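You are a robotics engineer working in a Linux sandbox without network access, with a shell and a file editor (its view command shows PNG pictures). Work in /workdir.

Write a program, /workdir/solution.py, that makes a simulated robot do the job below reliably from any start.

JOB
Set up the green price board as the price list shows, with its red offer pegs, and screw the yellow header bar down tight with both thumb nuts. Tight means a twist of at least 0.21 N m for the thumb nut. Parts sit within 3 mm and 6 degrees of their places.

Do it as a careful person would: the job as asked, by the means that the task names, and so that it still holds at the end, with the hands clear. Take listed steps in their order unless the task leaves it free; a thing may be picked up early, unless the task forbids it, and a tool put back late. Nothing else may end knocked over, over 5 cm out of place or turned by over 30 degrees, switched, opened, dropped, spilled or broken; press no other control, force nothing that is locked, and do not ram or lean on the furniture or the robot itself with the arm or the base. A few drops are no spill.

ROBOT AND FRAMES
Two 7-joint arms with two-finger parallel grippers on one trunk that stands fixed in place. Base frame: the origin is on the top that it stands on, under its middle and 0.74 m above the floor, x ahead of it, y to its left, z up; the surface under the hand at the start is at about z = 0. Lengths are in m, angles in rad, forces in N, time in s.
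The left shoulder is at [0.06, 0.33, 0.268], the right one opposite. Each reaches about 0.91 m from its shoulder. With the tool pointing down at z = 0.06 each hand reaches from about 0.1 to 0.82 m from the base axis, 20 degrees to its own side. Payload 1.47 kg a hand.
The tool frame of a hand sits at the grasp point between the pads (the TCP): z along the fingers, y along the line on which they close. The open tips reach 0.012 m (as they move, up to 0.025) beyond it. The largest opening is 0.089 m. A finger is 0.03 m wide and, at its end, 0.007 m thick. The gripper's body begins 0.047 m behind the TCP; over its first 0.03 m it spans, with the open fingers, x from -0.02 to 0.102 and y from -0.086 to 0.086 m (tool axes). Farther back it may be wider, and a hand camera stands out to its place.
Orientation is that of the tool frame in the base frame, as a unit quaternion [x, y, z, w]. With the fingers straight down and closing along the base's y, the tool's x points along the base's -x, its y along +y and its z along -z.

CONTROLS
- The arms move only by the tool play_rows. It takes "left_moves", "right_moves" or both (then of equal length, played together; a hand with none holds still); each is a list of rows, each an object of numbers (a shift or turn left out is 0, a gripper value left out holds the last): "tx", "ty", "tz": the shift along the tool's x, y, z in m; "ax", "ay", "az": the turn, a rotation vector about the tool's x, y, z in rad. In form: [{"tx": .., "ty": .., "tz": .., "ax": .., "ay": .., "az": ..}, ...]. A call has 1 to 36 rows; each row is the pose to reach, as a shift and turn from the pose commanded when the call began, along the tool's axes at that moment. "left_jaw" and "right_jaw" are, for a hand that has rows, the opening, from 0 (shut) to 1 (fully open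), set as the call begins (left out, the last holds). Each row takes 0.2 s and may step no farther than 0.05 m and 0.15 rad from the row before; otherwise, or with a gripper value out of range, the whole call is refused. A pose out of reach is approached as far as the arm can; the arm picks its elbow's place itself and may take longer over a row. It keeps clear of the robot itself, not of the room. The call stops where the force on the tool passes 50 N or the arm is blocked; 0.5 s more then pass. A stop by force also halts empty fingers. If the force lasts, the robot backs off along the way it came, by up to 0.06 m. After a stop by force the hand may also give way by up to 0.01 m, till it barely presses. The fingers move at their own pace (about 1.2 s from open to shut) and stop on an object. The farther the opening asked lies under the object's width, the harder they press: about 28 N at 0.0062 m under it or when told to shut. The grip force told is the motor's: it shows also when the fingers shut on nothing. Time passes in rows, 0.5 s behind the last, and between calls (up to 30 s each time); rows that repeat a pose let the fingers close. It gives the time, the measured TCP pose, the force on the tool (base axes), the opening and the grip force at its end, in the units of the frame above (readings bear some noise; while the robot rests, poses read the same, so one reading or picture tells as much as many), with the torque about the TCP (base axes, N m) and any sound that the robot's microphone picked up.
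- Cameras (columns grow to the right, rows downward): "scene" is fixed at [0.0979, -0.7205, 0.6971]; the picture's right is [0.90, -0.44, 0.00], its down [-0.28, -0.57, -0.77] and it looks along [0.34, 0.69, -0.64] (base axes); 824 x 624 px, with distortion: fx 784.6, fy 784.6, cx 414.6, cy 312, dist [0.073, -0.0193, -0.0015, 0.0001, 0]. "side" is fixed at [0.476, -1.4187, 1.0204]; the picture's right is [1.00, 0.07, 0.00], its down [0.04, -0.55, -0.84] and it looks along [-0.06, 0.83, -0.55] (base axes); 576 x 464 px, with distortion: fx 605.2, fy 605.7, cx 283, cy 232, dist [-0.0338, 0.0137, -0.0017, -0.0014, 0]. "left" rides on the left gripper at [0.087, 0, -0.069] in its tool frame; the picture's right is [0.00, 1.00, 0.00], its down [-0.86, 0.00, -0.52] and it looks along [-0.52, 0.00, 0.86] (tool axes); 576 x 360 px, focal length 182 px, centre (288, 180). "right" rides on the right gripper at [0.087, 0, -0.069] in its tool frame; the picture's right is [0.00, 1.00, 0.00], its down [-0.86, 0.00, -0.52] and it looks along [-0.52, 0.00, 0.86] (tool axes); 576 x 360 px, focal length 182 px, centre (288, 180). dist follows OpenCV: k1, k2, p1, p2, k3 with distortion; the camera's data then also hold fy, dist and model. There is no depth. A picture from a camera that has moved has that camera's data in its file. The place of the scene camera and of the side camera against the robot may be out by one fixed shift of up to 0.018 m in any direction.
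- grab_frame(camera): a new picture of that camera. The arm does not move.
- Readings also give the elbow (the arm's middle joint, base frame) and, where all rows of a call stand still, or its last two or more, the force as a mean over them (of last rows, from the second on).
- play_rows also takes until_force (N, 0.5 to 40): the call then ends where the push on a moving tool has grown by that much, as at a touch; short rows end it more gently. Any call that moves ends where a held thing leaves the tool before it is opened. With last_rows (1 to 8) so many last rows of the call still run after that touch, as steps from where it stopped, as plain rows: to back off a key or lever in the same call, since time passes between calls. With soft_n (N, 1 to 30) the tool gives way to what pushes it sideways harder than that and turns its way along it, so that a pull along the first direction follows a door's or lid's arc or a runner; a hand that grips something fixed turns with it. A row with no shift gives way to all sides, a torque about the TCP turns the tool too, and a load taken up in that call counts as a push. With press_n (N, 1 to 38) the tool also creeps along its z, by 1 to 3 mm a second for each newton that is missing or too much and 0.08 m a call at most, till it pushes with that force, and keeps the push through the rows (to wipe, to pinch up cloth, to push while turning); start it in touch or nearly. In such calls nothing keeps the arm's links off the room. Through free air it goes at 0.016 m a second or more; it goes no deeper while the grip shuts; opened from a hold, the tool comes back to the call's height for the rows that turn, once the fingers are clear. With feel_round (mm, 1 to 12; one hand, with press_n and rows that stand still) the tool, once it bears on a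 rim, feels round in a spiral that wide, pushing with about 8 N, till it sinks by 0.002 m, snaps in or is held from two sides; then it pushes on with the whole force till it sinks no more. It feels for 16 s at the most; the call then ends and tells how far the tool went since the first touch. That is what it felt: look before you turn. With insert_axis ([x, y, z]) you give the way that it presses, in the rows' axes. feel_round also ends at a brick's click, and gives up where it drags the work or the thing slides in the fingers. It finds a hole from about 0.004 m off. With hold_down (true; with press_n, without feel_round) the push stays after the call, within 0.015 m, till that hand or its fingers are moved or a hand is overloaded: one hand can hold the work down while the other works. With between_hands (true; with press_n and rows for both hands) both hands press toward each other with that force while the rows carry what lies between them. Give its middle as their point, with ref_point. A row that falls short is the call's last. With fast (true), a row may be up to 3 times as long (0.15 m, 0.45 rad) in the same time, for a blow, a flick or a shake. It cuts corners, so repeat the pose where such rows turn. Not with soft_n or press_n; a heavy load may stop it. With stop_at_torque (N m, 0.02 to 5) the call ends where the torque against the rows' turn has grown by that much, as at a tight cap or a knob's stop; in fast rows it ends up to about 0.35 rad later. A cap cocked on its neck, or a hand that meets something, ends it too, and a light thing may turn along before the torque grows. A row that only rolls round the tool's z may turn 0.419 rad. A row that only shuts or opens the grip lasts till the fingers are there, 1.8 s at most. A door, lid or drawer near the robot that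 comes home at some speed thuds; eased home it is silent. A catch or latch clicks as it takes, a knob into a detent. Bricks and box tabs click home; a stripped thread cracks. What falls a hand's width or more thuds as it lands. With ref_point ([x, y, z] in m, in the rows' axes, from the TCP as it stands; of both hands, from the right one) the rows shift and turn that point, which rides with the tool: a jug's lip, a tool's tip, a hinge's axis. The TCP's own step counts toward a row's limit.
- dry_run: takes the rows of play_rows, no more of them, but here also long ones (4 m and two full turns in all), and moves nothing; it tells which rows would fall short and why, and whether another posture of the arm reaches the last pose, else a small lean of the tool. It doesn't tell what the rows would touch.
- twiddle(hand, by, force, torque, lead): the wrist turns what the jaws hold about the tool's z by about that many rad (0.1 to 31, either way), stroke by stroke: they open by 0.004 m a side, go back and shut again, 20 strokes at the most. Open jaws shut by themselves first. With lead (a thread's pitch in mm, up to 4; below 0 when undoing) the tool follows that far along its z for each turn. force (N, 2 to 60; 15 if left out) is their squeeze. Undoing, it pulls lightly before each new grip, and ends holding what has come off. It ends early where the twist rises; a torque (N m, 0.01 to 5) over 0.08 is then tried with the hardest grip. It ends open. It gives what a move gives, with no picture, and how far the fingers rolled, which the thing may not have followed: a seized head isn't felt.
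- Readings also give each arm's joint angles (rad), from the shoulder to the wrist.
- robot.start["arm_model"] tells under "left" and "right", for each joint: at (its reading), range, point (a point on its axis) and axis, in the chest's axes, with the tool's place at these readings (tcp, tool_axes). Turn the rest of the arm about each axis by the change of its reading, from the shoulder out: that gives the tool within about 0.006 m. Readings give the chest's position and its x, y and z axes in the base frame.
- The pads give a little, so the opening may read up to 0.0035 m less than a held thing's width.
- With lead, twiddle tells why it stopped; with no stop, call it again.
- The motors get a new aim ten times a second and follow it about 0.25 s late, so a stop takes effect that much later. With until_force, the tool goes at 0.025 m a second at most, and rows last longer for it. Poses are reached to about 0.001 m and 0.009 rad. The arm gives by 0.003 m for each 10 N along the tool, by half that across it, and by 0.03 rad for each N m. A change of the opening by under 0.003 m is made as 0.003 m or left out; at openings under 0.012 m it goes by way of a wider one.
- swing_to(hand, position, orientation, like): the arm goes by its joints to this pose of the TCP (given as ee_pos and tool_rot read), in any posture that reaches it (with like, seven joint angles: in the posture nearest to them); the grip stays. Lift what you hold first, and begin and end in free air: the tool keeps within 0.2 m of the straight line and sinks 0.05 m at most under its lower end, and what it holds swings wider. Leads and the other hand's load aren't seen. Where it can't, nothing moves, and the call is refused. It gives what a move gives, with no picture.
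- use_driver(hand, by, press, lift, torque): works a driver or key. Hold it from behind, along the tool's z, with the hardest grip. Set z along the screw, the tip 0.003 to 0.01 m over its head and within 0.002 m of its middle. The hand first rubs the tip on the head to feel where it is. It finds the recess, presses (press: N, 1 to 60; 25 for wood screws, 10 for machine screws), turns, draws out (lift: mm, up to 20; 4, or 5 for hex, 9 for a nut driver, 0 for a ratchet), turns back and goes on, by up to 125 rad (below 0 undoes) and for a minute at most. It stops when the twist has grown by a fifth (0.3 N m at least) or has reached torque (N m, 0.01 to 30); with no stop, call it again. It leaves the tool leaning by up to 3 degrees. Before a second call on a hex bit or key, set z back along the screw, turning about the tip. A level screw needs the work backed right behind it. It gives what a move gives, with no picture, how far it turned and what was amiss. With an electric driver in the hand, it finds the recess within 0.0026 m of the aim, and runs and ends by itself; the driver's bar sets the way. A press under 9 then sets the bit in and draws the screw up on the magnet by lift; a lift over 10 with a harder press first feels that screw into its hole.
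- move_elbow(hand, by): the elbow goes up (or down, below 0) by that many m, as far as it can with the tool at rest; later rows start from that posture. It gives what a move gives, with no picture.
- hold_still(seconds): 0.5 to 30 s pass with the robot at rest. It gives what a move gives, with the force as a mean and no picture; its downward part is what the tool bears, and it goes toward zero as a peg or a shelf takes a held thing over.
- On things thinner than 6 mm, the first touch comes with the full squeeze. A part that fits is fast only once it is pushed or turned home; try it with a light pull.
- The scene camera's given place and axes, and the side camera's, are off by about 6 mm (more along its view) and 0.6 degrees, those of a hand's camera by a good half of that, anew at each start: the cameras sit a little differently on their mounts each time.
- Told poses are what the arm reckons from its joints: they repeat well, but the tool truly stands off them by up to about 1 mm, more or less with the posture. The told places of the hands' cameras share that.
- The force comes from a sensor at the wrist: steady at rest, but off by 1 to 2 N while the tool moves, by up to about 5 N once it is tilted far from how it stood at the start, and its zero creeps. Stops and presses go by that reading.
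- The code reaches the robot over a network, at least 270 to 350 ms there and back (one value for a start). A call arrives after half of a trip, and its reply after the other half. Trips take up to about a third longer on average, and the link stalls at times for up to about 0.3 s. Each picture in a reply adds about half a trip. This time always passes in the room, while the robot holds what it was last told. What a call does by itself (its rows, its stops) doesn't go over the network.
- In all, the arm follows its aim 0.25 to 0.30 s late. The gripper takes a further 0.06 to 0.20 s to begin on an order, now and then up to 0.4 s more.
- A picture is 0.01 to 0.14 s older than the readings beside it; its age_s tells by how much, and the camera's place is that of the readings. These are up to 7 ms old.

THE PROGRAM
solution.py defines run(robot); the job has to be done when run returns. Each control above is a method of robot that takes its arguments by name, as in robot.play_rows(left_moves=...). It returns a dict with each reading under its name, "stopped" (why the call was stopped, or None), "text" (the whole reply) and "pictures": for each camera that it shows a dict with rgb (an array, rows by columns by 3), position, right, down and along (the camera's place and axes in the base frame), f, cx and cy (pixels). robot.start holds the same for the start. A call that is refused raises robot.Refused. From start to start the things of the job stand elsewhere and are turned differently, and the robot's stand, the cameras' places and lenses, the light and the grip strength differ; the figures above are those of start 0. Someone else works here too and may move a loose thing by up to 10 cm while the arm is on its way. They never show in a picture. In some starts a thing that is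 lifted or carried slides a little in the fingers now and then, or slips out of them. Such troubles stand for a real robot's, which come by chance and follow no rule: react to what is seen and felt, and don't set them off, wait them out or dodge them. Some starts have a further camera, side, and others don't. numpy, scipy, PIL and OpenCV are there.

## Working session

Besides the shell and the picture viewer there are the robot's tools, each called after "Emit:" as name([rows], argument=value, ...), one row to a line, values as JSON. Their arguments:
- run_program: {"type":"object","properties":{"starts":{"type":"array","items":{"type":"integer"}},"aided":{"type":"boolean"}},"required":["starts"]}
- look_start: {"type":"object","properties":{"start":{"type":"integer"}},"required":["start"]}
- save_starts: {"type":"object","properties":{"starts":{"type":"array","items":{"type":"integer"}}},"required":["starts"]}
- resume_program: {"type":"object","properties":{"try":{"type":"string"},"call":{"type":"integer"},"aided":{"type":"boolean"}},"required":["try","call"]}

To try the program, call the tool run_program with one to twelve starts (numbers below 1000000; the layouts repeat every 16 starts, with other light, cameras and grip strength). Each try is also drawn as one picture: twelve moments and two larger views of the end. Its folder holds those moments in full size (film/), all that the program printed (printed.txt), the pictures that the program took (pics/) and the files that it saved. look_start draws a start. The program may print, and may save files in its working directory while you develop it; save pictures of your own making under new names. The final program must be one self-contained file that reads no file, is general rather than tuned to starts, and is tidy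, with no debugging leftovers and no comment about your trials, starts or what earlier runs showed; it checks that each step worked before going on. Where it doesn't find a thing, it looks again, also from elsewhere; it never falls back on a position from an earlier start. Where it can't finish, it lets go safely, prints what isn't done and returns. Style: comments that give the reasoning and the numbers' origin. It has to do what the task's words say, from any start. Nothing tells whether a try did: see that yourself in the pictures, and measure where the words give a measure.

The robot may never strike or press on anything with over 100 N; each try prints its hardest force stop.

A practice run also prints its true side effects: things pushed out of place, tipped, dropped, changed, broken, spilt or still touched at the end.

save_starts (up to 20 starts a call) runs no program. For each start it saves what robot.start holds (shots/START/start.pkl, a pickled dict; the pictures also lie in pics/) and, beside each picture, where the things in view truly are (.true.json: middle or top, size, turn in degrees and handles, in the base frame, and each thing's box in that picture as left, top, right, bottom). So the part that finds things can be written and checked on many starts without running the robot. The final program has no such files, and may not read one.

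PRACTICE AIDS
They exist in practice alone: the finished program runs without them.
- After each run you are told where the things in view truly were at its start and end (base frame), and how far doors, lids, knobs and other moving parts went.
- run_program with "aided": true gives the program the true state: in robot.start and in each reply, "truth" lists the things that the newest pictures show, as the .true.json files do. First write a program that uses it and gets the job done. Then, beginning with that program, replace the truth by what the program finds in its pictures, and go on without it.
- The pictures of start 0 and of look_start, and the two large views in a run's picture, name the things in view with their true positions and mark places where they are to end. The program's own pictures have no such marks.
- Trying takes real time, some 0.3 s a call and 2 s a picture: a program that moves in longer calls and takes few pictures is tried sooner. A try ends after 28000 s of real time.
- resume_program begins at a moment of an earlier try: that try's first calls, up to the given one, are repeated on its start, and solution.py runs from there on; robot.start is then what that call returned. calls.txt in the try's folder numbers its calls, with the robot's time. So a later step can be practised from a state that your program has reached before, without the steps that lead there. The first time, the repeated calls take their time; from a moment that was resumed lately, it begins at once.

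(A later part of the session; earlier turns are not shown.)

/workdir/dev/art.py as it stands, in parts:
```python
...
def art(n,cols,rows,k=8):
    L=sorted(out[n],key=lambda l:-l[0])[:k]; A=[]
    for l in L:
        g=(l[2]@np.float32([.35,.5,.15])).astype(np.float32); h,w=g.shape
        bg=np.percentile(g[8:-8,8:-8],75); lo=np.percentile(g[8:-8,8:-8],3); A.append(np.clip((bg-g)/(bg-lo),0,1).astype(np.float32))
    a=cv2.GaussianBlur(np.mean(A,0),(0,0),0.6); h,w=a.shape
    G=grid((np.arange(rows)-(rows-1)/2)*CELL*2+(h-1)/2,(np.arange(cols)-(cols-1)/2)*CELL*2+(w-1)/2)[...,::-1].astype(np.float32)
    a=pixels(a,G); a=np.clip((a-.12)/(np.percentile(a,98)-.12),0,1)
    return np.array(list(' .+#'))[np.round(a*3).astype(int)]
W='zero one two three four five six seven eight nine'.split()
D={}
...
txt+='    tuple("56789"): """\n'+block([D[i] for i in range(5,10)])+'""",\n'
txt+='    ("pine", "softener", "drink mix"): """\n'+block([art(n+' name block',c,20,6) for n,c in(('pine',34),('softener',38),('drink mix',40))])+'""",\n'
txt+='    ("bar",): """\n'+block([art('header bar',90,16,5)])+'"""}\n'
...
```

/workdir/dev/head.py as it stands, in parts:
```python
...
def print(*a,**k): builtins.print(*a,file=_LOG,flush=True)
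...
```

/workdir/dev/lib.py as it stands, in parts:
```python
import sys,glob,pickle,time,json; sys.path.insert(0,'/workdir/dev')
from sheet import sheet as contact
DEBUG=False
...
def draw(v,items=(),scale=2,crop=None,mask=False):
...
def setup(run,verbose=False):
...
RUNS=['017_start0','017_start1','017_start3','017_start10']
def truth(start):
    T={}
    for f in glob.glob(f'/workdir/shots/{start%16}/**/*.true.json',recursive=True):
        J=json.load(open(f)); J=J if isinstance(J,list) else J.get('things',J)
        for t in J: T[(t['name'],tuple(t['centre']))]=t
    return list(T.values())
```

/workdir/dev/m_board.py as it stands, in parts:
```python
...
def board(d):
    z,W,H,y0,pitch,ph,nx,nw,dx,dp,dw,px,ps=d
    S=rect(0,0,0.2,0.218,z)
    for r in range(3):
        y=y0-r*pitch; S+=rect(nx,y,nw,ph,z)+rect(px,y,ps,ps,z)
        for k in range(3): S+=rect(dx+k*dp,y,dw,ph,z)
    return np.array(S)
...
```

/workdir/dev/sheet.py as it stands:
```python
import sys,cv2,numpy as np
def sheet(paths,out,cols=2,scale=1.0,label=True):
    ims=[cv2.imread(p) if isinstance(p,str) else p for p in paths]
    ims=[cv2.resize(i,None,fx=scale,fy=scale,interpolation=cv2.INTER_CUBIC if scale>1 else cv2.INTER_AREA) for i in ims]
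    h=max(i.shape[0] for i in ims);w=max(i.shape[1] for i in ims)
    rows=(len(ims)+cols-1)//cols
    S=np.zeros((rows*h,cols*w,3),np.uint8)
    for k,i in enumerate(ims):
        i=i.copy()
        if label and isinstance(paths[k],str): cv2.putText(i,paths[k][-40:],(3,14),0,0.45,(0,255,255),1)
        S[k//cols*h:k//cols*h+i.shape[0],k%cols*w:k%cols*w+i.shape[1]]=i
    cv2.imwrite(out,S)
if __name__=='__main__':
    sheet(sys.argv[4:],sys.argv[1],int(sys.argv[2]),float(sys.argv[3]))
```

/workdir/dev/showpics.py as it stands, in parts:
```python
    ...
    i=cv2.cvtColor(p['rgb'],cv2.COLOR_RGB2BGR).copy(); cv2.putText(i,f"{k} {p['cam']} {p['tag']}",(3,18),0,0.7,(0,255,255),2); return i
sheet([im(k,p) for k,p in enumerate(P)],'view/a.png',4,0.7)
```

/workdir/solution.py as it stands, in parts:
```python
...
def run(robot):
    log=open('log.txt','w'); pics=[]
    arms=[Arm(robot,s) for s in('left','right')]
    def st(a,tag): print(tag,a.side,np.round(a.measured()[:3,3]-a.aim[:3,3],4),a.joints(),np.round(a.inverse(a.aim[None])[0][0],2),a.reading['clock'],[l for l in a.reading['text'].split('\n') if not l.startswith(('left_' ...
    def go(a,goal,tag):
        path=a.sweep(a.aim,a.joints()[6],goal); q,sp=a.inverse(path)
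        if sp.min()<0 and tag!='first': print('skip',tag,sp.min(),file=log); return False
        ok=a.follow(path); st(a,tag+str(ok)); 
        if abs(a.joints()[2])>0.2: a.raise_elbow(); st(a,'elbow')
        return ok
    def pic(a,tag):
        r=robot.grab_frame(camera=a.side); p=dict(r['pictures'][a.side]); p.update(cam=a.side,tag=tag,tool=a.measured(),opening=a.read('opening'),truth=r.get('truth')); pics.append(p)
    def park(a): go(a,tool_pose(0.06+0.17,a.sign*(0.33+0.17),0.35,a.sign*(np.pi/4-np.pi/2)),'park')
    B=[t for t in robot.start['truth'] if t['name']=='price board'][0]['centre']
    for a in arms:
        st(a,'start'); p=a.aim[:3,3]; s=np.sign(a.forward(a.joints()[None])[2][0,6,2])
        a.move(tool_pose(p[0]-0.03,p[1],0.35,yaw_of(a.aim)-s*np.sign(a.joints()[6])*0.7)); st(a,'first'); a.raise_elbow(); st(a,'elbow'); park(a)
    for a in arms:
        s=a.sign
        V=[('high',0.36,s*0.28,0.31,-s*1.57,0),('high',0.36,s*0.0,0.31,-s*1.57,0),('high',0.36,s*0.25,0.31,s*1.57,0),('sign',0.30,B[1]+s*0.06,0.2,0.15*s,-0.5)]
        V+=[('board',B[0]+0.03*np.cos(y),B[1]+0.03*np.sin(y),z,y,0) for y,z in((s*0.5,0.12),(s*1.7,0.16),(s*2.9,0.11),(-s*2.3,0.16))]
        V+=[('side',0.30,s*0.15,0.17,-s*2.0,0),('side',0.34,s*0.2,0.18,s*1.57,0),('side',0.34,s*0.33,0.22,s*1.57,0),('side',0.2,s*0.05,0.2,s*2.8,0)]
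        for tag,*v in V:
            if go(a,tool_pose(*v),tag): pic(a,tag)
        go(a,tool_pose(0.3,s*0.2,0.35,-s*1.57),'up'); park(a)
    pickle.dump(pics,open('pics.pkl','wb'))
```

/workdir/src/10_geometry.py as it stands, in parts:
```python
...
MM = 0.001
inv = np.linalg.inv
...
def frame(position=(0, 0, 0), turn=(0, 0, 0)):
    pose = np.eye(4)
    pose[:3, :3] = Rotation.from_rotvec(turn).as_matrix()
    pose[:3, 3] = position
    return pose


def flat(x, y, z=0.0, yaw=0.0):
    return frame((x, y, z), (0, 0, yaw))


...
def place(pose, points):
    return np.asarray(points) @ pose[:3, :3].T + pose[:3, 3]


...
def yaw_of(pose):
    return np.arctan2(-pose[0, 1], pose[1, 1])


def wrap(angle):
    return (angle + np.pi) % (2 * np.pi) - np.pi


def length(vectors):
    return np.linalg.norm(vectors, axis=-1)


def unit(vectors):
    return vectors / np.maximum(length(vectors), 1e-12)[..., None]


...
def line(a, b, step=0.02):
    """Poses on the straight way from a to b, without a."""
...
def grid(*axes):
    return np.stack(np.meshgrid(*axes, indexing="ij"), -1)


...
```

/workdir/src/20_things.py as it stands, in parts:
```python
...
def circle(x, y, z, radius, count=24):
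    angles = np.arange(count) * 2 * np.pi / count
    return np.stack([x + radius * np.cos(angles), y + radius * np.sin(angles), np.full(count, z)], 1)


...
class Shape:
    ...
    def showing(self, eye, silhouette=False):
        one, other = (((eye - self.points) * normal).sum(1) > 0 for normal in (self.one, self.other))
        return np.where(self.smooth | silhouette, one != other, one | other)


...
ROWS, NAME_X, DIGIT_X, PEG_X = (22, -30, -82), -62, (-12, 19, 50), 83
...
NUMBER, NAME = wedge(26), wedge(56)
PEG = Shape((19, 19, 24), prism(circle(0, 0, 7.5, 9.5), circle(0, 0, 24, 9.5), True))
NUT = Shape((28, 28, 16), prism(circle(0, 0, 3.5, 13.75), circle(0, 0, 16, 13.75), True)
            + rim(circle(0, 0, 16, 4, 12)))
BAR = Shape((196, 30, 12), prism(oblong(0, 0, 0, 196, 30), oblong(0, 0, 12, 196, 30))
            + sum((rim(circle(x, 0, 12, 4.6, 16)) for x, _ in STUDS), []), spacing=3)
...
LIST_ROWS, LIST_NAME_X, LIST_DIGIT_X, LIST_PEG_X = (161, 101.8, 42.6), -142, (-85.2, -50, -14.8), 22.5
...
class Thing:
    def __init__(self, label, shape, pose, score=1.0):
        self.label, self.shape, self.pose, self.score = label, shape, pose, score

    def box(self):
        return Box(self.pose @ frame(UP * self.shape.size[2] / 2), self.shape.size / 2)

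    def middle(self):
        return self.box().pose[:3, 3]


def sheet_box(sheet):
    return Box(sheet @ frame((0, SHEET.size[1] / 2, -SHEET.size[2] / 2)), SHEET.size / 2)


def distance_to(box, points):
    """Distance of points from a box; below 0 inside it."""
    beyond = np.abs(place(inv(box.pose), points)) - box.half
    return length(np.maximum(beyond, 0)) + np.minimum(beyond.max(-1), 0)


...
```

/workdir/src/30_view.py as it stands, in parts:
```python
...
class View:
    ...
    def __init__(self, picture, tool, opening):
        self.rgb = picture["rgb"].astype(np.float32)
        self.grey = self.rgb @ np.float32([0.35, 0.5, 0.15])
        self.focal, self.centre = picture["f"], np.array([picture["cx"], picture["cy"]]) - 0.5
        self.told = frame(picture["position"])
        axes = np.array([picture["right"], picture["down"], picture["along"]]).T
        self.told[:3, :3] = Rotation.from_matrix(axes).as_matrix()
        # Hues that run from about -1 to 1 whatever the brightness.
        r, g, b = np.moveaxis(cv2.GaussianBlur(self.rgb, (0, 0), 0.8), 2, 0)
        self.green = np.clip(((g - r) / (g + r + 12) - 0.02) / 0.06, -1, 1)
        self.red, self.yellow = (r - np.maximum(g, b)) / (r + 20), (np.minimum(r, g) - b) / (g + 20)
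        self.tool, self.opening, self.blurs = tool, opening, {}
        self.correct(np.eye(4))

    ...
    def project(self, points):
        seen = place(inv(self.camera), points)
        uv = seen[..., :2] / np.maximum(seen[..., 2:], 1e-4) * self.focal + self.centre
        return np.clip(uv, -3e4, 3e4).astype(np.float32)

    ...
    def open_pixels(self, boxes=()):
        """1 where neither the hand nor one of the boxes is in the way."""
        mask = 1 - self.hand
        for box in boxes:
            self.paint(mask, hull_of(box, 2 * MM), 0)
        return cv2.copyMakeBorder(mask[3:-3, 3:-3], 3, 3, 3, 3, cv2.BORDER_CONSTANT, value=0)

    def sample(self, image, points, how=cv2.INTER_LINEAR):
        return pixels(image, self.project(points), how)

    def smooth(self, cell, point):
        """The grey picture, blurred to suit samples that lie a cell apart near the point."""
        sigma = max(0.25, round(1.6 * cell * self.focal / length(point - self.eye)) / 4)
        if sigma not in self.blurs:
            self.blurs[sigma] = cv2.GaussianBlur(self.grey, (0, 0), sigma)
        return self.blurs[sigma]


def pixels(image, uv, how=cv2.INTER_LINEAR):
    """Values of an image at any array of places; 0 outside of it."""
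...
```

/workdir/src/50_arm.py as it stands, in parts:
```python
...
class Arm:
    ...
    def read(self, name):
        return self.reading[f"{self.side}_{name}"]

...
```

```bash
cd /workdir && { cat <<'E'


# --------------------------------------------------------------------------------------
# Telling the parts apart. The prints were traced from close pictures, 1.25 mm to a character.
# --------------------------------------------------------------------------------------

E
cat dev/art.txt; } > src/35_prints.py
cat > src/40_find.py <<'E'

PRINT_CELL = 1.25 * MM


class Lettering:
    """The prints that one shape can bear, on the face whose pose in the shape's frame is given."""

    def __init__(self, face, columns, rows, labels):
        self.face, self.window, self.labels = face, (rows, columns), list(labels)
        inks = {}
        for names, text in PRINTS.items():
            lines = [row.split("|")[1:-1] for row in text.strip().split("\n")]
            for name, art in zip(names, zip(*lines)):
                inks[name] = np.float32([[" .+#".index(mark) for mark in row] for row in art])
        papers = []
        for label in self.labels:
            margins = [((size - part) // 2,) * 2 for size, part in zip(self.window, inks[label].shape)]
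            papers.append(-cv2.GaussianBlur(np.pad(inks[label], margins), (0, 0), 0.9).ravel())
        self.papers = unit(papers - np.mean(papers, 1, keepdims=True))

    def compare(self, view, mask, face, slack=1, scale=1.0):
        """The best matching print within slack cells of a face: correlation, label and shift."""
        rows, columns = (np.arange(size + 2 * slack) - (size - 1) / 2 - slack for size in self.window)
        cell = PRINT_CELL * scale
        uv = view.project(place(face, grid(-rows, columns, [0.0])[:, :, 0][..., [1, 0, 2]] * cell))
        patch, seen = pixels(view.smooth(cell, face[:3, 3]), uv), pixels(mask, uv, 0) > 0
        if seen.mean() < 0.7 or unit(view.eye - face[:3, 3]) @ face[:3, 2] < 0.3:
            return 0.0, None, np.zeros(3)
        patch[~seen] = np.median(patch[seen])
        windows = np.lib.stride_tricks.sliding_window_view(patch, self.window).reshape(-1, self.papers.shape[1])
        scores = unit(windows - windows.mean(1, keepdims=True)) @ self.papers.T
        best, label = np.unravel_index(scores.argmax(), scores.shape)
        down, right = np.array(divmod(best, 2 * slack + 1)) - slack
        return scores.max(), self.labels[label], np.array([right, -down, 0]) * cell


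SLOPE = frame((0, 0, 26 * MM), (np.arctan2(12, 30), 0, 0))
LETTERING = {NUMBER: Lettering(SLOPE, 18, 24, "0123456789"),
             NAME: Lettering(SLOPE, 42, 24, ("pine", "softener", "drink mix")),
             BAR: Lettering(frame((0, 0, 12 * MM)), 96, 20, ["bar"])}


def guess_block(view, mask, shape, point):
    """Turn a block about a spot of print until its face matches: correlation and pose."""
    lettering, pose = LETTERING[shape], flat(*point[:2])
    for yaws, slack in ((np.radians(np.arange(0, 360, 15)), 4), (np.radians([-8, -4, 0, 4, 8]), 1)):
        trials = [pose @ flat(0, 0, 0, yaw) for yaw in yaws]
        matches = [lettering.compare(view, mask, trial @ SLOPE, slack) for trial in trials]
        best = np.argmax([match[0] for match in matches])
        score, _, shift = matches[best]
        pose = trials[best] @ frame(shift)
    return score, pose


def hue_contrast(view, mask, shape, pose):
    """For a peg or a nut: the redness or yellowness of its top, and how much less lies round it."""
    hue, radius = view.red if shape is PEG else view.yellow, shape.size[0] / 2 / MM
    top = place(pose, circle(0, 0, shape.size[2] / MM, radius - 3.5) * MM)
    middle = view.project(top).mean(0)
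    outline = view.project(place(pose, shape.points[shape.showing(place(inv(pose), view.eye), True)]))
    around = middle + (outline - middle) * 1.15 + 2 * unit(outline - middle)
    if view.sample(mask, top, 0).mean() < 0.7:
        return 0.0, 0.0
    inside = np.median(view.sample(hue, top))
    return inside, inside - np.percentile(pixels(hue, around), 65)


def examine(view, shape, pose, blockers=(), freedom=None, reaches=(3, 2, 1.2)):
    """Fit a shape near a pose and see what it is. None if it is not there."""
    freedom = freedom or (ON_TABLE if shape in LETTERING else ROUND_ON_TABLE)
    found = fit([view], shape, pose, freedom, reaches, blockers)
    mask = view.open_pixels(blockers)
    if shape in LETTERING:
        match, label, _ = LETTERING[shape].compare(view, mask, found.pose @ LETTERING[shape].face)
        good = match > 0.6 and found.support > 0.4
    else:
        label = "peg" if shape is PEG else "nut"
        inside, match = hue_contrast(view, mask, shape, found.pose)
        good = inside > 0.3 and match > 0.12 and found.support > 0.55
    if DEBUG: DEBUG(view, shape, label, found, match, good)
    if good:
        return Thing(label, shape, found.pose, match + found.support, length(view.eye - found.pose[:3, 3]))


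def spots(view, mask):
    """Where a picture has print, red discs and holes in yellow, seen as from above."""
    cell = 1.5 * MM
    points = grid(*[view.eye[k] + np.arange(-0.33, 0.33, cell) for k in (0, 1)], [0.02])[:, :, 0]
    usable = view.sample(mask, points, 0) * (length(points - view.eye) < min(0.45, 2 * view.eye[2]))
    grey, red, yellow, green = (view.sample(image, points) for image in (view.grey, view.red, view.yellow, view.green))

    def mean(image, inner, outer):
        radius = length(grid(*[np.arange(-10, 11) * cell / MM] * 2))
        ring = np.float32((radius >= inner) & (radius <= outer))
        return cv2.filter2D(image, -1, ring / ring.sum())

    def peaks(image, least, height):
        rays = points[(image == ndimage.maximum_filter(image, 13)) & (image * usable > least)] - view.eye
        return view.eye + rays * (height - view.eye[2]) / rays[:, 2:]

    paper = cv2.morphologyEx(grey, cv2.MORPH_CLOSE, np.ones((6, 6), np.uint8))
    ink = np.clip((paper - grey) / (paper + 20) - 0.1, 0, 1) * (green < 0) * usable
    holes = (1 - mean(grey, 0, 3) / (mean(grey, 7, 11) + 1)) * (mean(yellow, 7, 11) > 0.3)
    return (peaks(cv2.GaussianBlur(ink, (0, 0), 4.5), 0.015, 26 * MM),
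            peaks(cv2.GaussianBlur(red, (0, 0), 4), 0.3, 18 * MM), peaks(holes, 0.2, 14 * MM))


def find_parts(view, known, blockers):
    """The parts that stand on the table in a picture; known ones are looked for where they were."""
    mask = view.open_pixels(blockers)
    prints, reds, holes = spots(view, mask)
    guesses = [(thing.shape, thing.pose) for thing in known]
    for point in prints:
        for shape in (NUMBER, NAME):
            score, pose = guess_block(view, mask, shape, point)
            guesses += [(shape, pose)] * int(score > 0.55)
    guesses += [(PEG, flat(*point[:2])) for point in reds] + [(NUT, flat(*point[:2])) for point in holes]
    guesses += [(BAR, flat(*(a + b)[:2] / 2, 0, np.arctan2(*(b - a)[1::-1])))
                for a, b in itertools.permutations(holes, 2) if abs(length(b - a) - 0.16) < 0.008]
    things = []
    found = filter(None, (examine(view, shape, pose, blockers) for shape, pose in guesses))
    for thing in sorted(found, key=lambda each: -each.score):
        if not any(thing.overlaps(other) for other in things):
            things.append(thing)
    return things


def read_list(views, sheet):
    """What the list shows: (label, x, y in mm on the board) for each block and peg; None if unclear."""
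    masks, wanted = [view.open_pixels() for view in views], []
    for list_y, y in zip(LIST_ROWS, ROWS):
        for shape, list_x, x in zip((NAME, NUMBER, NUMBER, NUMBER), (LIST_NAME_X,) + LIST_DIGIT_X, (NAME_X,) + DIGIT_X):
            # A tile is 41.5 mm high and a block's face 32.3 mm, and the print is scaled alike.
            face = sheet @ frame((list_x * MM, list_y * MM, 0))
            score, label, _ = max((LETTERING[shape].compare(view, mask, face, 2, 41.5 / 32.3)
                                   for view, mask in zip(views, masks)), key=lambda match: match[0])
            if DEBUG: print(label, round(score, 2), end="; ")
            if score < 0.6:
                return None
            wanted.append((label, x, y))
        dot = place(sheet, circle(LIST_PEG_X, list_y, 0, 6) * MM)
        reds = [np.median(view.sample(view.red, dot)) for view, mask in zip(views, masks)
                if view.sample(mask, dot, 0).all()]
        if not reds:
            return None
        wanted += [("peg", PEG_X, y)] * int(np.median(reds) > 0.25)
    return wanted
E
python - <<'E'
s=open('/workdir/src/20_things.py').read()
s=s.replace('''    def __init__(self, label, shape, pose, score=1.0):
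        self.label, self.shape, self.pose, self.score = label, shape, pose, score
''','''    """A part; score tells how well it matched a picture, and seen_from how far off that was taken."""

    def __init__(self, label, shape, pose, score=0.0, seen_from=0.0):
        self.label, self.shape, self.pose, self.score, self.seen_from = label, shape, pose, score, seen_from
''')
s=s.replace('''        return self.box().pose[:3, 3]
''','''        return self.box().pose[:3, 3]

    def overlaps(self, other):
        return min(distance_to(self.box(), other.middle()), distance_to(other.box(), self.middle())) < 6 * MM
''')
open('/workdir/src/20_things.py','w').write(s)
E
cat > dev/t_det.py <<'E'
import sys; sys.path.insert(0,"/workdir/dev")
import lib
from lib import *
W='zero one two three four five six seven eight nine'.split()
def lab(n): return str(W.index(n.split()[1])) if n.startswith('number') else n.replace(' name block','') if 'name' in n else 'peg' if 'peg' in n else 'bar' if 'bar' in n else 'nut' if 'nut' in n else n
for r in RUNS:
    vs,T,sh,B=setup(r); T=truth(int(r.split('start')[1]))+T; T=list({(t['name'],tuple(t['centre'])):t for t in T}.values())
    lib.DEBUG=lambda *a:None; print(r,read_list([v for v in vs if v.tag in('high','sign')],sh) is not None); 
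    bl=[sheet_box(sh)]; t0=time.time(); A=[]; ims=[]
    for k,v in enumerate(vs):
        th=find_parts(v,[],bl); A+=[(k,t) for t in th]; ims.append(draw(v,[(t.shape,t.pose,t.label) for t in th],1))
    print(' time per view %.1f'%((time.time()-t0)/len(vs))); contact(ims[:12],f'view/{r}a.png',3); contact(ims[12:],f'view/{r}b.png',3)
    used=set()
    for t in T:
        m=[(k,x) for k,x in A if length(x.pose[:2,3]-t['centre'][:2])<.012]; used|={id(x) for k,x in m}
        if lab(t['name']) in('price board',) or not any(w in t['name'] for w in('block','peg','bar','nut')): continue
        bad=[(k,x.label,round(x.score,2),round(x.seen_from,2)) for k,x in m if x.label!=lab(t['name']) or (x.shape in LETTERING and abs(wrap(yaw_of(x.pose)-np.radians(t['yaw'])))>.15)]
        e=[length(x.pose[:2,3]-t['centre'][:2])*1000 for k,x in m]
        print('  %-9s n=%2d'%(lab(t['name']),len(m)),'err %.1f/%.1f'%(np.median(e),max(e)) if m else t['centre'],'score %.2f'%np.median([x.score for k,x in m]) if m else '',bad or '')
    O={}
    for k,x in A:
        if id(x) not in used: O.setdefault((x.label,*np.round(x.pose[:2,3]/.02)),[]).append((k,x))
    print('  other',[(l[0][1].label,*np.round(l[0][1].pose[:2,3],2).tolist(),len(l),round(float(max(x.score for k,x in l)),2)) for l in O.values()])
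E
python dev/t_det.py 2>&1 | sed 's/np.float64//g; s/np.float32//g'
```

```text
pine 0.73; 1 0.98; 2 0.98; 0 0.97; softener 0.75; 1 0.98; 7 0.98; 5 0.98; drink mix 0.73; 3 0.98; 4 0.98; 9 0.97; 017_start0 True
 time per view 1.7
  pine      n= 7 err 0.9/1.7 score 1.73 
  1         n= 1 err 0.6/0.6 score 1.75 
  2         n= 0 [0.274, 0.319, 0.016]  
  0         n= 2 err 3.7/7.2 score 1.59 [(16, '0', (1.25), (0.27))]
  peg       n= 2 err 1.9/2.4 score 1.41 
  softener  n= 6 err 1.1/9.1 score 1.69 [(16, '1', (1.26), (0.33))]
  1         n= 4 err 1.5/2.2 score 1.95 
  7         n= 4 err 1.7/2.1 score 1.89 
  5         n= 1 err 0.9/0.9 score 1.91 
  drink mix n= 9 err 1.8/2.7 score 1.83 
  3         n= 0 [0.327, 0.339, 0.016]  
  4         n= 3 err 0.6/0.8 score 1.79 
  9         n= 1 err 0.7/0.7 score 1.78 
  peg       n= 7 err 1.5/2.6 score 1.35 
  bar       n= 4 err 1.2/1.6 score 1.79 
  other [('softener', 0.38, 0.14, 1, 1.19), ('4', 0.34, 0.15, 1, 1.12), ('1', 0.36, 0.25, 1, 1.22), ('4', 0.32, 0.21, 1, 1.13), ('4', 0.37, -0.17, 1, 1.08), ('4', 0.37, 0.21, 1, 1.04), ('8', 0.26, 0.09, 1, 1.11), ('0', 0.47, -0.22, 1, 1.29), ('9', 0.41, -0.15, 1, 1.15), ('8', 0.48, -0.09, 1, 1.09), ('8', 0.21, 0.05, 1, 1.08), ('1', 0.34, 0.14, 1, 1.17), ('0', 0.19, 0.25, 1, 1.09), ('peg', 0.2, 0.0, 2, 0.78), ('8', 0.4, 0.31, 2, 1.77), ('8', 0.44, 0.12, 1, 1.3), ('8', 0.38, 0.22, 2, 1.1), ('4', 0.2, 0.24, 1, 1.05), ('softener', 0.36, 0.53, 1, 1.22), ('1', 0.38, 0.55, 1, 1.2), ('7', 0.24, 0.56, 1, 1.12), ('8', 0.34, 0.32, 1, 1.12), ('0', 0.19, 0.25, 1, 1.1), ('1', 0.09, -0.15, 1, 1.26), ('8', 0.36, 0.24, 1, 1.18), ('8', 0.33, 0.3, 1, 1.15), ('nut', 0.29, -0.3, 6, 1.43), ('peg', 0.47, -0.16, 1, 1.04), ('nut', 0.46, -0.12, 2, 0.92), ('softener', 0.43, -0.2, 1, 1.38), ('1', 0.44, 0.15, 1, 1.16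), ('1', 0.38, -0.18, 1, 1.13), ('8', 0.35, -0.18, 1, 1.13), ('softener', 0.43, -0.24, 1, 1.12), ('nut', 0.08, -0.15, 3, 1.25), ('nut', 0.48, -0.1, 1, 0.95), ('nut', 0.31, -0.12, 1, 0.83), ('6', 0.33, 0.24, 1, 1.73), ('softener', 0.34, -0.13, 1, 1.04), ('1', 0.34, 0.21, 1, 1.23), ('4', 0.49, 0.14, 1, 1.16), ('6', 0.4, 0.16, 1, 1.14), ('1', 0.09, -0.15, 1, 1.35), ('8', 0.32, -0.08, 1, 1.24), ('1', 0.25, 0.06, 1, 1.1), ('1', 0.47, -0.13, 1, 1.05), ('peg', 0.47, -0.17, 1, 0.83), ('peg', 0.27, -0.43, 1, 0.81), ('6', 0.37, -0.46, 1, 1.23), ('4', 0.47, -0.5, 1, 1.14), ('8', 0.32, -0.37, 1, 1.07), ('peg', 0.47, -0.23, 1, 0.99), ('8', 0.34, -0.2, 1, 1.04), ('nut', 0.28, -0.29, 1, 0.92)]
pine 0.73; 1 0.98; 2 0.96; 0 0.97; softener 0.65; 1 0.98; 7 0.97; 5 0.97; drink mix 0.7; 3 0.97; 4 0.98; 9 0.97; 017_start1 True
 time per view 1.8
  pine      n=10 err 2.1/9.4 score 1.81 [(3, '8', (1.41), (0.36))]
  1         n= 0 [0.386, 0.399, 0.016]  
  2         n= 1 err 1.5/1.5 score 1.88 
  0         n= 0 [0.476, 0.347, 0.016]  
  peg       n=10 err 1.9/3.7 score 1.32 
  softener  n= 4 err 1.5/1.6 score 1.84 
  1         n= 0 [0.353, 0.329, 0.016]  
  7         n= 2 err 1.8/2.1 score 1.83 
  5         n= 0 [0.48, 0.444, 0.016]  
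  drink mix n= 5 err 6.4/9.7 score 1.41 [(1, '4', (1.41), (0.41)), (11, '0', (1.3), (0.29)), (17, 'nut', (0.78), (0.33))]
  3         n= 1 err 0.9/0.9 score 1.96 
  4         n= 1 err 0.7/0.7 score 1.87 
  9         n= 0 [0.175, 0.386, 0.016]  
  peg       n=11 err 1.3/2.5 score 1.42 
  bar       n= 2 err 1.6/1.6 score 1.73 
  other [('1', 0.33, 0.29, 1, 1.26), ('4', 0.21, 0.42, 1, 1.24), ('8', 0.4, 0.43, 1, 1.1), ('nut', 0.48, -0.06, 6, 1.39), ('7', 0.28, -0.17, 1, 1.08), ('nut', 0.2, 0.07, 1, 0.95), ('nut', 0.19, 0.09, 1, 0.83), ('1', 0.48, 0.0, 2, 1.44), ('8', 0.36, 0.39, 1, 1.27), ('1', 0.32, 0.31, 1, 1.22), ('4', 0.32, 0.36, 1, 1.2), ('8', 0.43, 0.02, 1, 1.17), ('1', 0.33, 0.44, 1, 1.16), ('8', 0.31, 0.02, 1, 1.07), ('nut', 0.48, -0.04, 1, 0.84), ('nut', 0.43, -0.08, 1, 0.73), ('4', 0.34, 0.04, 1, 1.05), ('4', 0.34, 0.44, 1, 1.24), ('8', 0.18, 0.21, 1, 1.2), ('softener', 0.21, 0.09, 1, 1.15), ('1', 0.11, 0.27, 3, 1.14), ('8', 0.19, 0.22, 1, 1.31), ('8', 0.39, 0.35, 1, 1.23), ('7', 0.33, 0.35, 1, 1.22), ('8', 0.35, 0.43, 1, 1.17), ('4', 0.22, 0.07, 1, 1.12), ('1', 0.46, 0.02, 1, 1.42), ('1', 0.22, 0.4, 1, 1.23), ('7', 0.48, -0.01, 1, 1.14), ('4', 0.36, 0.3, 2, 1.21), ('nut', 0.43, -0.1, 1, 0.8), ('8', 0.44, 0.05, 1, 1.09), ('9', 0.34, 0.44, 1, 1.25), ('8', 0.4, 0.46, 1, 1.9), ('4', 0.39, 0.37, 1, 1.25), ('1', 0.33, 0.37, 1, 1.25), ('4', 0.48, 0.41, 1, 1.2), ('8', 0.46, 0.32, 1, 1.09), ('1', 0.29, 0.08, 1, 1.28), ('8', 0.35, 0.28, 1, 1.12), ('7', 0.39, 0.29, 1, 1.09), ('nut', 0.27, -0.19, 6, 1.41), ('7', 0.09, -0.38, 1, 1.21), ('1', 0.48, -0.44, 1, 1.13), ('8', 0.47, -0.35, 2, 1.11), ('0', 0.49, -0.28, 2, 1.35), ('1', 0.55, -0.44, 1, 1.06), ('peg', 0.49, -0.14, 2, 0.96), ('nut', 0.45, -0.12, 1, 0.86), ('peg', 0.49, -0.22, 1, 0.75), ('peg', 0.27, -0.26, 1, 0.72), ('1',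 0.36, 0.08, 1, 1.31), ('1', 0.28, 0.08, 1, 1.24), ('1', 0.45, -0.12, 1, 1.12), ('4', 0.35, -0.41, 2, 1.24), ('8', 0.37, -0.32, 1, 1.2), ('7', 0.49, -0.22, 1, 1.09), ('peg', 0.37, -0.26, 1, 0.72), ('8', 0.43, 0.01, 1, 1.08), ('nut', 0.43, -0.12, 1, 0.81), ('8', 0.34, 0.04, 1, 1.1), ('softener', 0.29, -0.03, 1, 1.05), ('4', 0.42, 0.29, 1, 1.15), ('1', 0.39, 0.36, 1, 1.13), ('5', 0.5, -0.14, 1, 1.23), ('8', 0.36, -0.3, 1, 1.07), ('8', 0.33, -0.22, 1, 1.04), ('7', 0.56, -0.46, 1, 1.4), ('4', 0.38, -0.32, 1, 1.24), ('7', 0.49, -0.35, 1, 1.22), ('1', 0.25, -0.55, 1, 1.05), ('8', 0.52, -0.37, 1, 1.01), ('8', 0.27, -0.3, 1, 1.2), ('8', 0.32, -0.22, 1, 1.12), ('7', 0.1, 0.27, 1, 1.1)]
pine 0.76; 1 0.97; 2 0.95; 0 0.96; softener 0.7; 1 0.97; 7 0.97; 5 0.96; drink mix 0.76; 3 0.95; 4 0.97; 9 0.97; 017_start3 True
 time per view 1.8
  pine      n= 5 err 0.8/7.6 score 1.68 [(3, '8', (1.11), (0.34))]
  1         n= 0 [0.403, 0.258, 0.016]  
  2         n= 0 [0.123, 0.233, 0.016]  
  0         n= 2 err 1.6/1.6 score 1.92 
  peg       n= 7 err 2.1/10.3 score 1.26 
  softener  n= 9 err 1.8/2.4 score 1.77 
  1         n= 1 err 4.8/4.8 score 1.28 [(13, '1', (1.28), (0.46))]
  7         n= 2 err 1.0/1.3 score 1.66 [(18, '1', (1.38), (0.25))]
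  5         n= 1 err 1.1/1.1 score 1.73 
  drink mix n=11 err 1.2/1.7 score 1.82 
  3         n= 4 err 1.9/2.3 score 1.94 
  4         n= 1 err 1.4/1.4 score 1.96 
  9         n= 0 [0.249, 0.277, 0.016]  
  peg       n=10 err 1.6/7.6 score 1.39 
  bar       n= 5 err 1.8/3.2 score 1.85 [(12, '5', (1.27), (0.43))]
  other [('softener', 0.26, 0.13, 1, 1.27), ('softener', 0.36, 0.12, 1, 1.15), ('nut', 0.47, 0.05, 8, 1.37), ('4', 0.42, 0.14, 1, 1.07), ('nut', 0.48, -0.1, 3, 1.05), ('1', 0.21, 0.11, 1, 1.39), ('nut', 0.36, -0.22, 8, 1.48), ('8', 0.37, 0.23, 1, 1.23), ('nut', 0.46, -0.24, 1, 0.8), ('nut', 0.46, -0.1, 2, 0.99), ('4', 0.11, 0.24, 2, 1.26), ('1', 0.43, -0.14, 1, 1.2), ('nut', 0.47, 0.05, 1, 1.34), ('1', 0.33, 0.14, 1, 1.2), ('4', 0.46, 0.07, 1, 1.12), ('8', 0.24, 0.56, 1, 1.24), ('4', 0.15, 0.32, 1, 1.1), ('4', 0.33, 0.21, 1, 1.28), ('4', 0.39, 0.27, 1, 1.02), ('8', 0.47, -0.36, 1, 1.43), ('peg', 0.48, -0.17, 1, 0.81), ('9', 0.24, 0.14, 1, 1.09), ('peg', 0.48, -0.16, 2, 0.93), ('1', 0.26, -0.09, 1, 1.3), ('7', 0.25, -0.26, 1, 1.28), ('1', 0.19, -0.11, 1, 1.25), ('8', 0.14, -0.29, 1, 1.05), ('9', 0.39, -0.18, 2, 1.22), ('7', 0.38, 0.15, 1, 1.16), ('nut', 0.49, -0.16, 1, 0.88), ('1', 0.45, -0.12, 1, 1.27), ('8', 0.06, 0.03, 1, 1.16), ('softener', 0.19, 0.11, 1, 1.05), ('8', 0.4, -0.13, 1, 1.02), ('nut', 0.46, -0.17, 1, 0.8), ('8', 0.33, 0.2, 1, 1.25), ('8', 0.39, 0.27, 1, 1.17), ('8', 0.4, 0.21, 1, 1.12), ('8', 0.07, 0.01, 1, 1.08), ('8', 0.37, -0.08, 1, 1.35), ('1', 0.22, -0.19, 1, 1.34), ('softener', 0.23, -0.11, 1, 1.22), ('8', 0.19, -0.11, 1, 1.22), ('softener', 0.3, -0.09, 1, 1.17), ('1', 0.48, -0.13, 1, 1.09), ('1', 0.36, -0.07, 1, 1.32), ('4', 0.25, -0.24, 1, 1.23), ('peg', 0.48, -0.23, 1, 1.07), ('9', 0.24, -0.24, 1, 1.19), ('7', 0.11, 0.25, 1, 1.15)]
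pine 0.71; 1 0.98; 2 0.97; 0 0.98; softener 0.63; 1 0.98; 7 0.99; 5 0.98; drink mix 0.74; 3 0.96; 4 0.98; 9 0.98; 017_start10 True
 time per view 1.5
  pine      n= 5 err 1.1/1.4 score 1.78 
  1         n= 8 err 0.9/1.8 score 1.73 
  2         n= 6 err 1.2/2.1 score 1.71 
  0         n= 6 err 2.6/7.9 score 1.57 [(5, '8', (1.2), (0.33)), (9, '0', (1.3), (0.28)), (13, '0', (1.47), (0.43))]
  peg       n= 2 err 1.5/1.6 score 1.42 
  softener  n= 9 err 0.8/1.2 score 1.73 
  1         n=10 err 1.0/2.0 score 1.74 [(7, '1', (1.24), (0.26))]
  7         n= 5 err 1.9/2.3 score 1.66 
  5         n= 8 err 1.3/2.9 score 1.69 [(0, '8', (1.67), (0.46)), (13, '0', (1.46), (0.45))]
  drink mix n= 9 err 1.3/7.8 score 1.81 [(14, '4', (1.42), (0.4))]
  3         n= 9 err 1.0/2.8 score 1.83 
  4         n= 7 err 1.0/2.6 score 1.76 
  9         n= 9 err 1.6/2.7 score 1.71 [(0, '8', (1.69), (0.44)), (5, '8', (1.61), (0.39)), (6, '8', (1.7), (0.35))]
  peg       n= 6 err 3.2/9.5 score 1.22 
  bar       n= 2 err 1.5/1.6 score 1.82 
  other [('8', 0.4, 0.21, 8, 1.85), ('8', 0.33, 0.14, 2, 1.79), ('softener', 0.36, 0.41, 1, 1.31), ('4', 0.44, 0.43, 1, 1.16), ('1', 0.41, 0.41, 1, 1.13), ('6', 0.33, 0.14, 8, 1.89), ('1', 0.36, 0.42, 1, 1.23), ('8', 0.25, 0.15, 1, 1.23), ('peg', 0.33, -0.28, 1, 1.16), ('8', 0.32, -0.26, 1, 1.15), ('8', 0.26, 0.13, 1, 1.24), ('8', 0.33, 0.05, 1, 1.13), ('7', 0.17, -0.06, 1, 1.17), ('8', 0.46, 0.04, 1, 1.09), ('1', 0.39, 0.06, 2, 1.31), ('4', 0.46, 0.04, 1, 1.18), ('4', 0.28, -0.23, 1, 1.14), ('8', 0.27, 0.13, 1, 1.14), ('nut', 0.19, -0.18, 7, 1.36), ('8', 0.38, -0.24, 2, 1.21), ('8', 0.21, -0.16, 1, 1.31), ('8', 0.22, 0.1, 1, 1.21), ('7', 0.38, -0.25, 1, 1.04), ('4', 0.26, 0.06, 1, 1.2), ('1', 0.15, 0.32, 1, 1.15), ('7', 0.37, 0.44, 1, 1.31), ('4', 0.22, 0.11, 1, 1.22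), ('4', 0.34, 0.2, 1, 1.21), ('1', 0.1, 0.27, 2, 1.17), ('6', 0.37, 0.39, 1, 1.08), ('8', 0.38, 0.48, 1, 1.44), ('8', 0.38, 0.44, 1, 1.43), ('1', 0.35, 0.49, 1, 1.36), ('1', 0.43, 0.54, 1, 1.31), ('8', 0.11, 0.48, 1, 1.29), ('1', 0.37, 0.52, 1, 1.24), ('0', 0.4, 0.21, 1, 1.34), ('8', 0.25, 0.15, 1, 1.21), ('8', 0.34, 0.2, 1, 1.19), ('8', 0.25, -0.21, 1, 1.19), ('nut', 0.19, -0.18, 3, 1.38), ('1', 0.59, -0.35, 1, 1.35), ('8', 0.42, -0.17, 1, 1.29), ('1', 0.25, -0.16, 1, 1.21), ('8', 0.32, -0.16, 1, 1.2), ('1', 0.36, -0.16, 2, 1.3), ('6', 0.29, -0.38, 1, 1.16), ('1', 0.37, 0.06, 1, 1.28), ('8', 0.42, 0.06, 1, 1.26), ('7', 0.32, 0.05, 1, 1.1), ('nut', 0.31, -0.36, 1, 0.82), ('nut', 0.27, -0.37, 1, 0.78), ('4', 0.33, 0.05, 1, 1.25), ('4', 0.43, 0.06, 1, 1.19), ('8', 0.44, 0.12, 1, 1.07), ('6', 0.58, -0.32, 1, 1.34), ('4', 0.34, -0.27, 3, 1.35), ('1', 0.27, -0.22, 1, 1.17), ('softener', 0.35, -0.22, 1, 1.05), ('8', 0.41, -0.2, 1, 1.13), ('4', 0.39, 0.06, 1, 1.32), ('3', 0.45, 0.04, 1, 1.08), ('1', 0.25, -0.16, 1, 1.29), ('1', 0.32, -0.16, 1, 1.28), ('1', 0.42, -0.16, 1, 1.18), ('8', 0.34, -0.27, 1, 1.15), ('0', 0.28, -0.37, 1, 1.25), ('nut', 0.6, -0.35, 2, 1.34), ('4', 0.38, -0.25, 1, 1.09), ('nut', 0.32, -0.35, 2, 0.77), ('1', 0.35, -0.54, 1, 1.26), ('8', 0.3, -0.46, 1, 1.08), ('8', 0.59, -0.29, 1, 1.05), ('peg', 0.47, -0.58, 1, 0.97), ('7', 0.38, -0.26, 1, 1.08), ('nut', 0.29, -0.35, 1, 0.75)]
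```

```bash
cd /workdir && cat > /tmp/t.py <<'E'
import sys; sys.path.insert(0,"/workdir/dev")
import lib
from lib import *
vs,T,sh,B=setup('017_start1'); ims=[]
for k in(0,2,9,10):
    v=vs[k]; m=v.open_pixels([sheet_box(sh)]); P,R,H=spots(v,m); im=draw(v,[],1.5,mask=True)
    for p in P:
        s,pose=guess_block(v,m,NUMBER,p); u=(v.project(p)*1.5).astype(int); cv2.circle(im,tuple(u),3,(0,0,255),-1); cv2.putText(im,'%d'%(s*100),tuple(u+6),0,.4,(0,255,255),1)
    ims.append(im)
contact(ims,'view/a.png',2)
E
python /tmp/t.py
```

```text
(no output)
```

View /workdir/view/a.png

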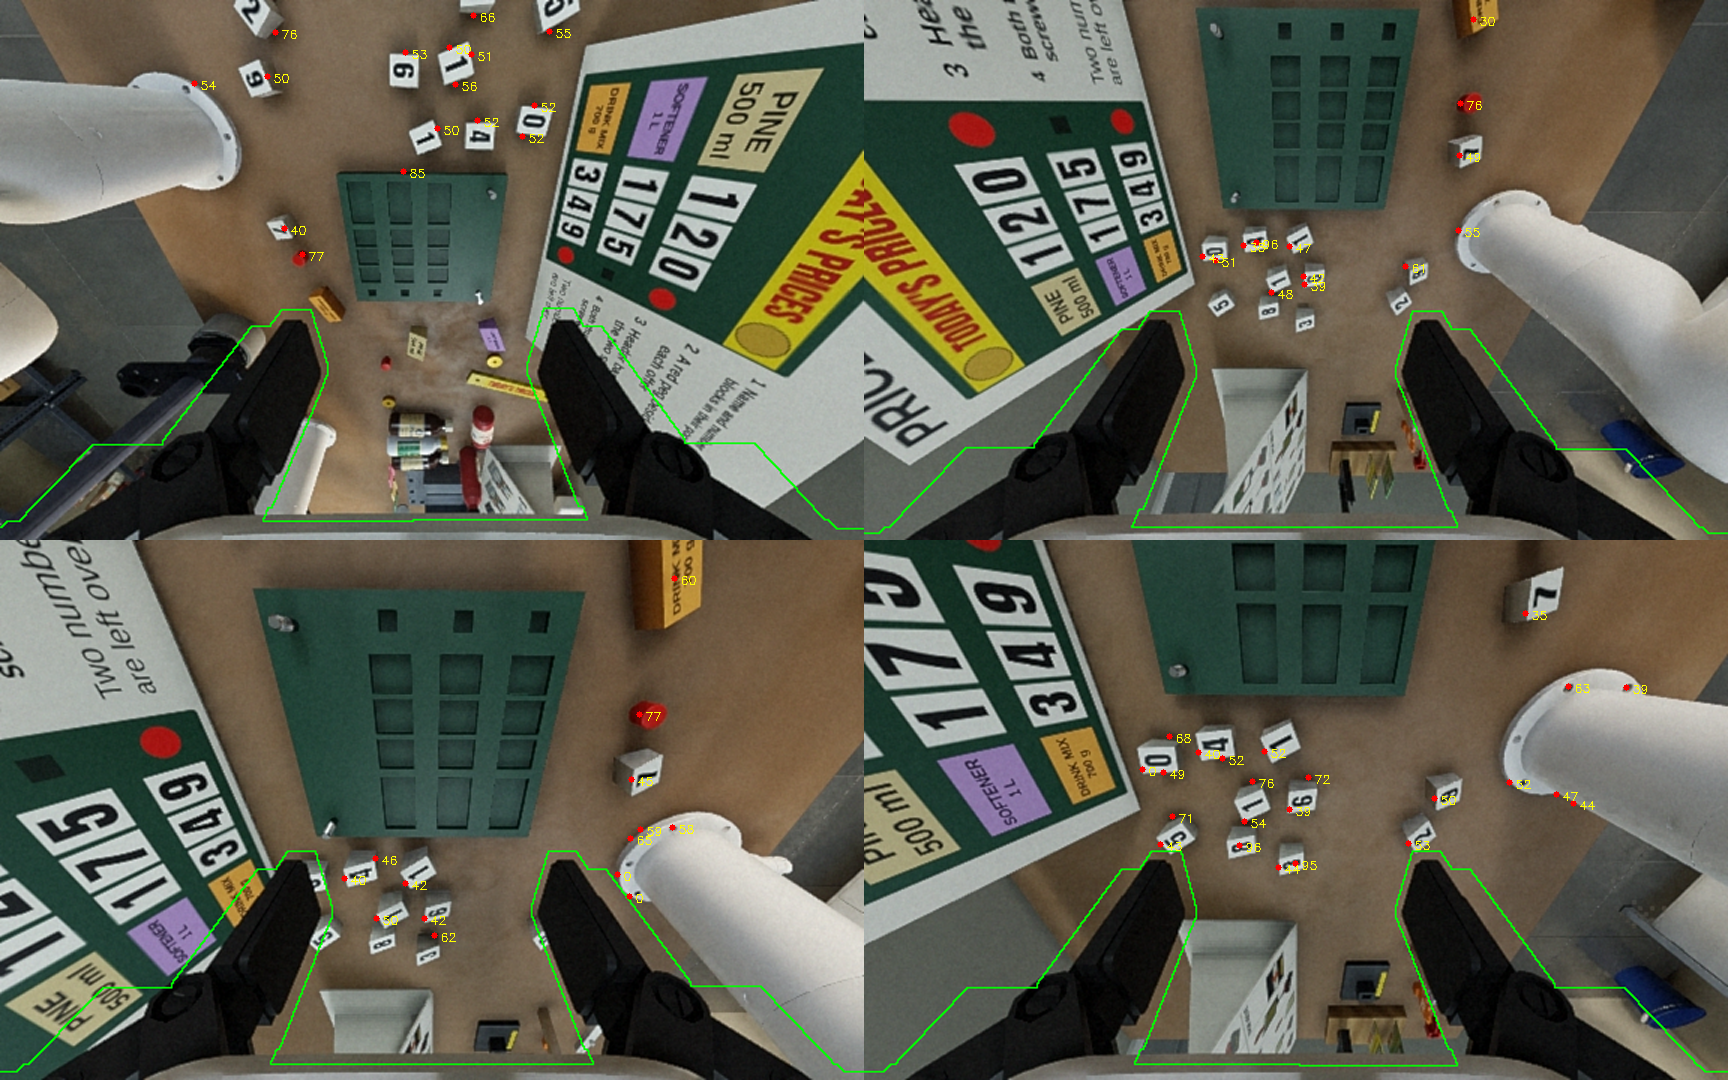

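```bash
cd /workdir && python - <<'E'
s=open('src/40_find.py').read()
s=s.replace("grey, red, yellow, green = (view.sample(image, points) for image in (view.grey, view.red, view.yellow, view.green))","grey, red, yellow = (view.sample(image, points) for image in (view.grey, view.red, view.yellow))")
s=s.replace(" * (green < 0) * usable"," * usable")
s=s.replace("def find_parts(view, known, blockers):","def find_parts(view, known, blockers, board):")
s=s.replace("spots(view, mask)\n    guesses","spots(view, mask * view.open_pixels([board.box()]))\n    guesses")
s=s.replace("int(score > 0.55)","int(score > 0.62)")
open('src/40_find.py','w').write(s)
s=open('src/30_view.py').read()
s=s.replace("- 0.02) / 0.06","- 0.05) / 0.06")
open('src/30_view.py','w').write(s)
E
cat > dev/t_det2.py <<'E'
import sys; sys.path.insert(0,"/workdir/dev")
import lib
from lib import *
W='zero one two three four five six seven eight nine'.split()
def lab(n): return str(W.index(n.split()[1])) if n.startswith('number') else n.replace(' name block','') if 'name' in n else 'peg' if 'peg' in n else 'bar' if 'bar' in n else 'nut' if 'nut' in n else n
import matplotlib; matplotlib.use('Agg'); import matplotlib.pyplot as plt
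R=[]
for r in RUNS:
    vs,T,sh,B=setup(r); T=truth(int(r.split('start')[1]))+T; T=list({(t['name'],tuple(t['centre'])):t for t in T}.values())
    T=[(lab(t['name']),np.array(t['centre'][:2]),np.radians(t['yaw'])) for t in T]
    L=[]; lib.DEBUG=lambda v,shape,label,f,match,good:L.append((label,f.pose,f.support,match,length(v.eye-f.pose[:3,3]),f.count,shape))
    A=[]
    for k,v in enumerate(vs): A+=find_parts(v,[],[sheet_box(sh)],Thing('b',BOARD,B))
    for l in('6','8','nut'):
        c=sorted([a for a in A if a.label==l],key=lambda a:-a.score+a.seen_from); got=[]
        for a in c:
            if len(got)<(2 if l=='nut' else 1) and all(length(a.pose[:2,3]-g[1])>.03 for g in got): got.append((l,a.pose[:2,3],yaw_of(a.pose)))
        T+=got
    for label,P,s,m,d,n,shape in L:
        near=[t for t in T if length(t[1]-P[:2,3])<.006]
        ok=any(t[0]==label and(label in('peg','nut') or abs(wrap(t[2]-yaw_of(P)))<.15) for t in near)
        R.append(({NUMBER:0,NAME:1,BAR:2,PEG:3,NUT:4}[shape],ok,bool(near),s,m,d,n))
    print(r,{t[0]:sum(length(a.pose[:2,3]-t[1])<.006 and a.label==t[0] for a in A).item() for t in T if len(t[0])<10})
R=np.array(R,float); fig,ax=plt.subplots(2,5,figsize=(18,7))
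for k in range(5):
    X=R[R[:,0]==k]; c=np.where(X[:,1],'g',np.where(X[:,2],'orange','r')); ax[0,k].scatter(X[:,3],X[:,4],c=c,s=9); ax[1,k].scatter(X[:,5],X[:,3]+X[:,4],c=c,s=9)
plt.tight_layout(); plt.savefig('view/a.png',dpi=85)
E
python dev/t_det2.py
```

```text
Traceback (most recent call last):
  File "/workdir/dev/t_det2.py", line 6, in <module>
    import matplotlib; matplotlib.use('Agg'); import matplotlib.pyplot as plt
    ^^^^^^^^^^^^^^^^^
ModuleNotFoundError: No module named 'matplotlib'
```

```bash
cd /workdir && cat >> dev/lib.py <<'E'
def scatter(x,y,c,xr,yr,title='',size=(340,300)):
    im=np.full((size[1],size[0],3),255,np.uint8); f=lambda a,b:(int(30+(a-xr[0])/(xr[1]-xr[0])*(size[0]-40)),int(size[1]-20-(b-yr[0])/(yr[1]-yr[0])*(size[1]-35)))
    for a in np.linspace(*xr,6): cv2.line(im,f(a,yr[0]),f(a,yr[1]),(220,)*3); cv2.putText(im,'%.2g'%a,(f(a,yr[0])[0]-8,size[1]-5),0,.35,0)
    for b in np.linspace(*yr,6): cv2.line(im,f(xr[0],b),f(xr[1],b),(220,)*3); cv2.putText(im,'%.2g'%b,(2,f(xr[0],b)[1]+3),0,.35,0)
    for a,b,k in zip(x,y,c): cv2.circle(im,f(a,b),2,{'g':(0,160,0),'r':(0,0,255),'b':(255,80,0)}[k],-1)
    cv2.putText(im,title,(40,11),0,.45,0); return im
E
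python - <<'E'
s=open('/workdir/dev/t_det2.py').read()
s=s.replace("import matplotlib; matplotlib.use('Agg'); import matplotlib.pyplot as plt\n","")
s=s[:s.index('R=np.array(R,float)')]+'''R=np.array(R,float); a=[];b=[]
for k in range(5):
    X=R[R[:,0]==k]; c=np.where(X[:,1],'g',np.where(X[:,2],'b','r')); n='number name bar peg nut'.split()[k]
    a.append(scatter(X[:,3],X[:,4],c,(0,1),(0,1),n+' match v support')); b.append(scatter(X[:,5],X[:,3]+X[:,4],c,(0,.5),(0,2),'score v distance'))
contact(a+b,'view/a.png',5)
'''
open('/workdir/dev/t_det2.py','w').write(s)
E
python dev/t_det2.py
```

```text
017_start0 {'pine': 6, '1': 12, '2': 6, '0': 6, 'peg': 7, 'softener': 4, '7': 8, '5': 6, 'drink mix': 9, '3': 6, '4': 13, '9': 7, 'bar': 4, '6': 11, '8': 7, 'nut': 3}
017_start1 {'pine': 9, '1': 12, '2': 2, '0': 6, 'peg': 11, 'softener': 3, '7': 10, '5': 3, 'drink mix': 2, '3': 3, '4': 10, '9': 4, 'bar': 2, '6': 10, '8': 5, 'nut': 6}
017_start3 {'pine': 3, '1': 11, '2': 9, '0': 12, 'peg': 9, 'softener': 9, '7': 12, '5': 8, 'drink mix': 11, '3': 10, '4': 11, '9': 9, 'bar': 4, '6': 7, '8': 5, 'nut': 9}
017_start10 {'pine': 5, '1': 15, '2': 8, '0': 9, 'peg': 4, 'softener': 6, '7': 9, '5': 9, 'drink mix': 8, '3': 9, '4': 12, '9': 9, 'bar': 2, '6': 11, '8': 10, 'nut': 2}
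```

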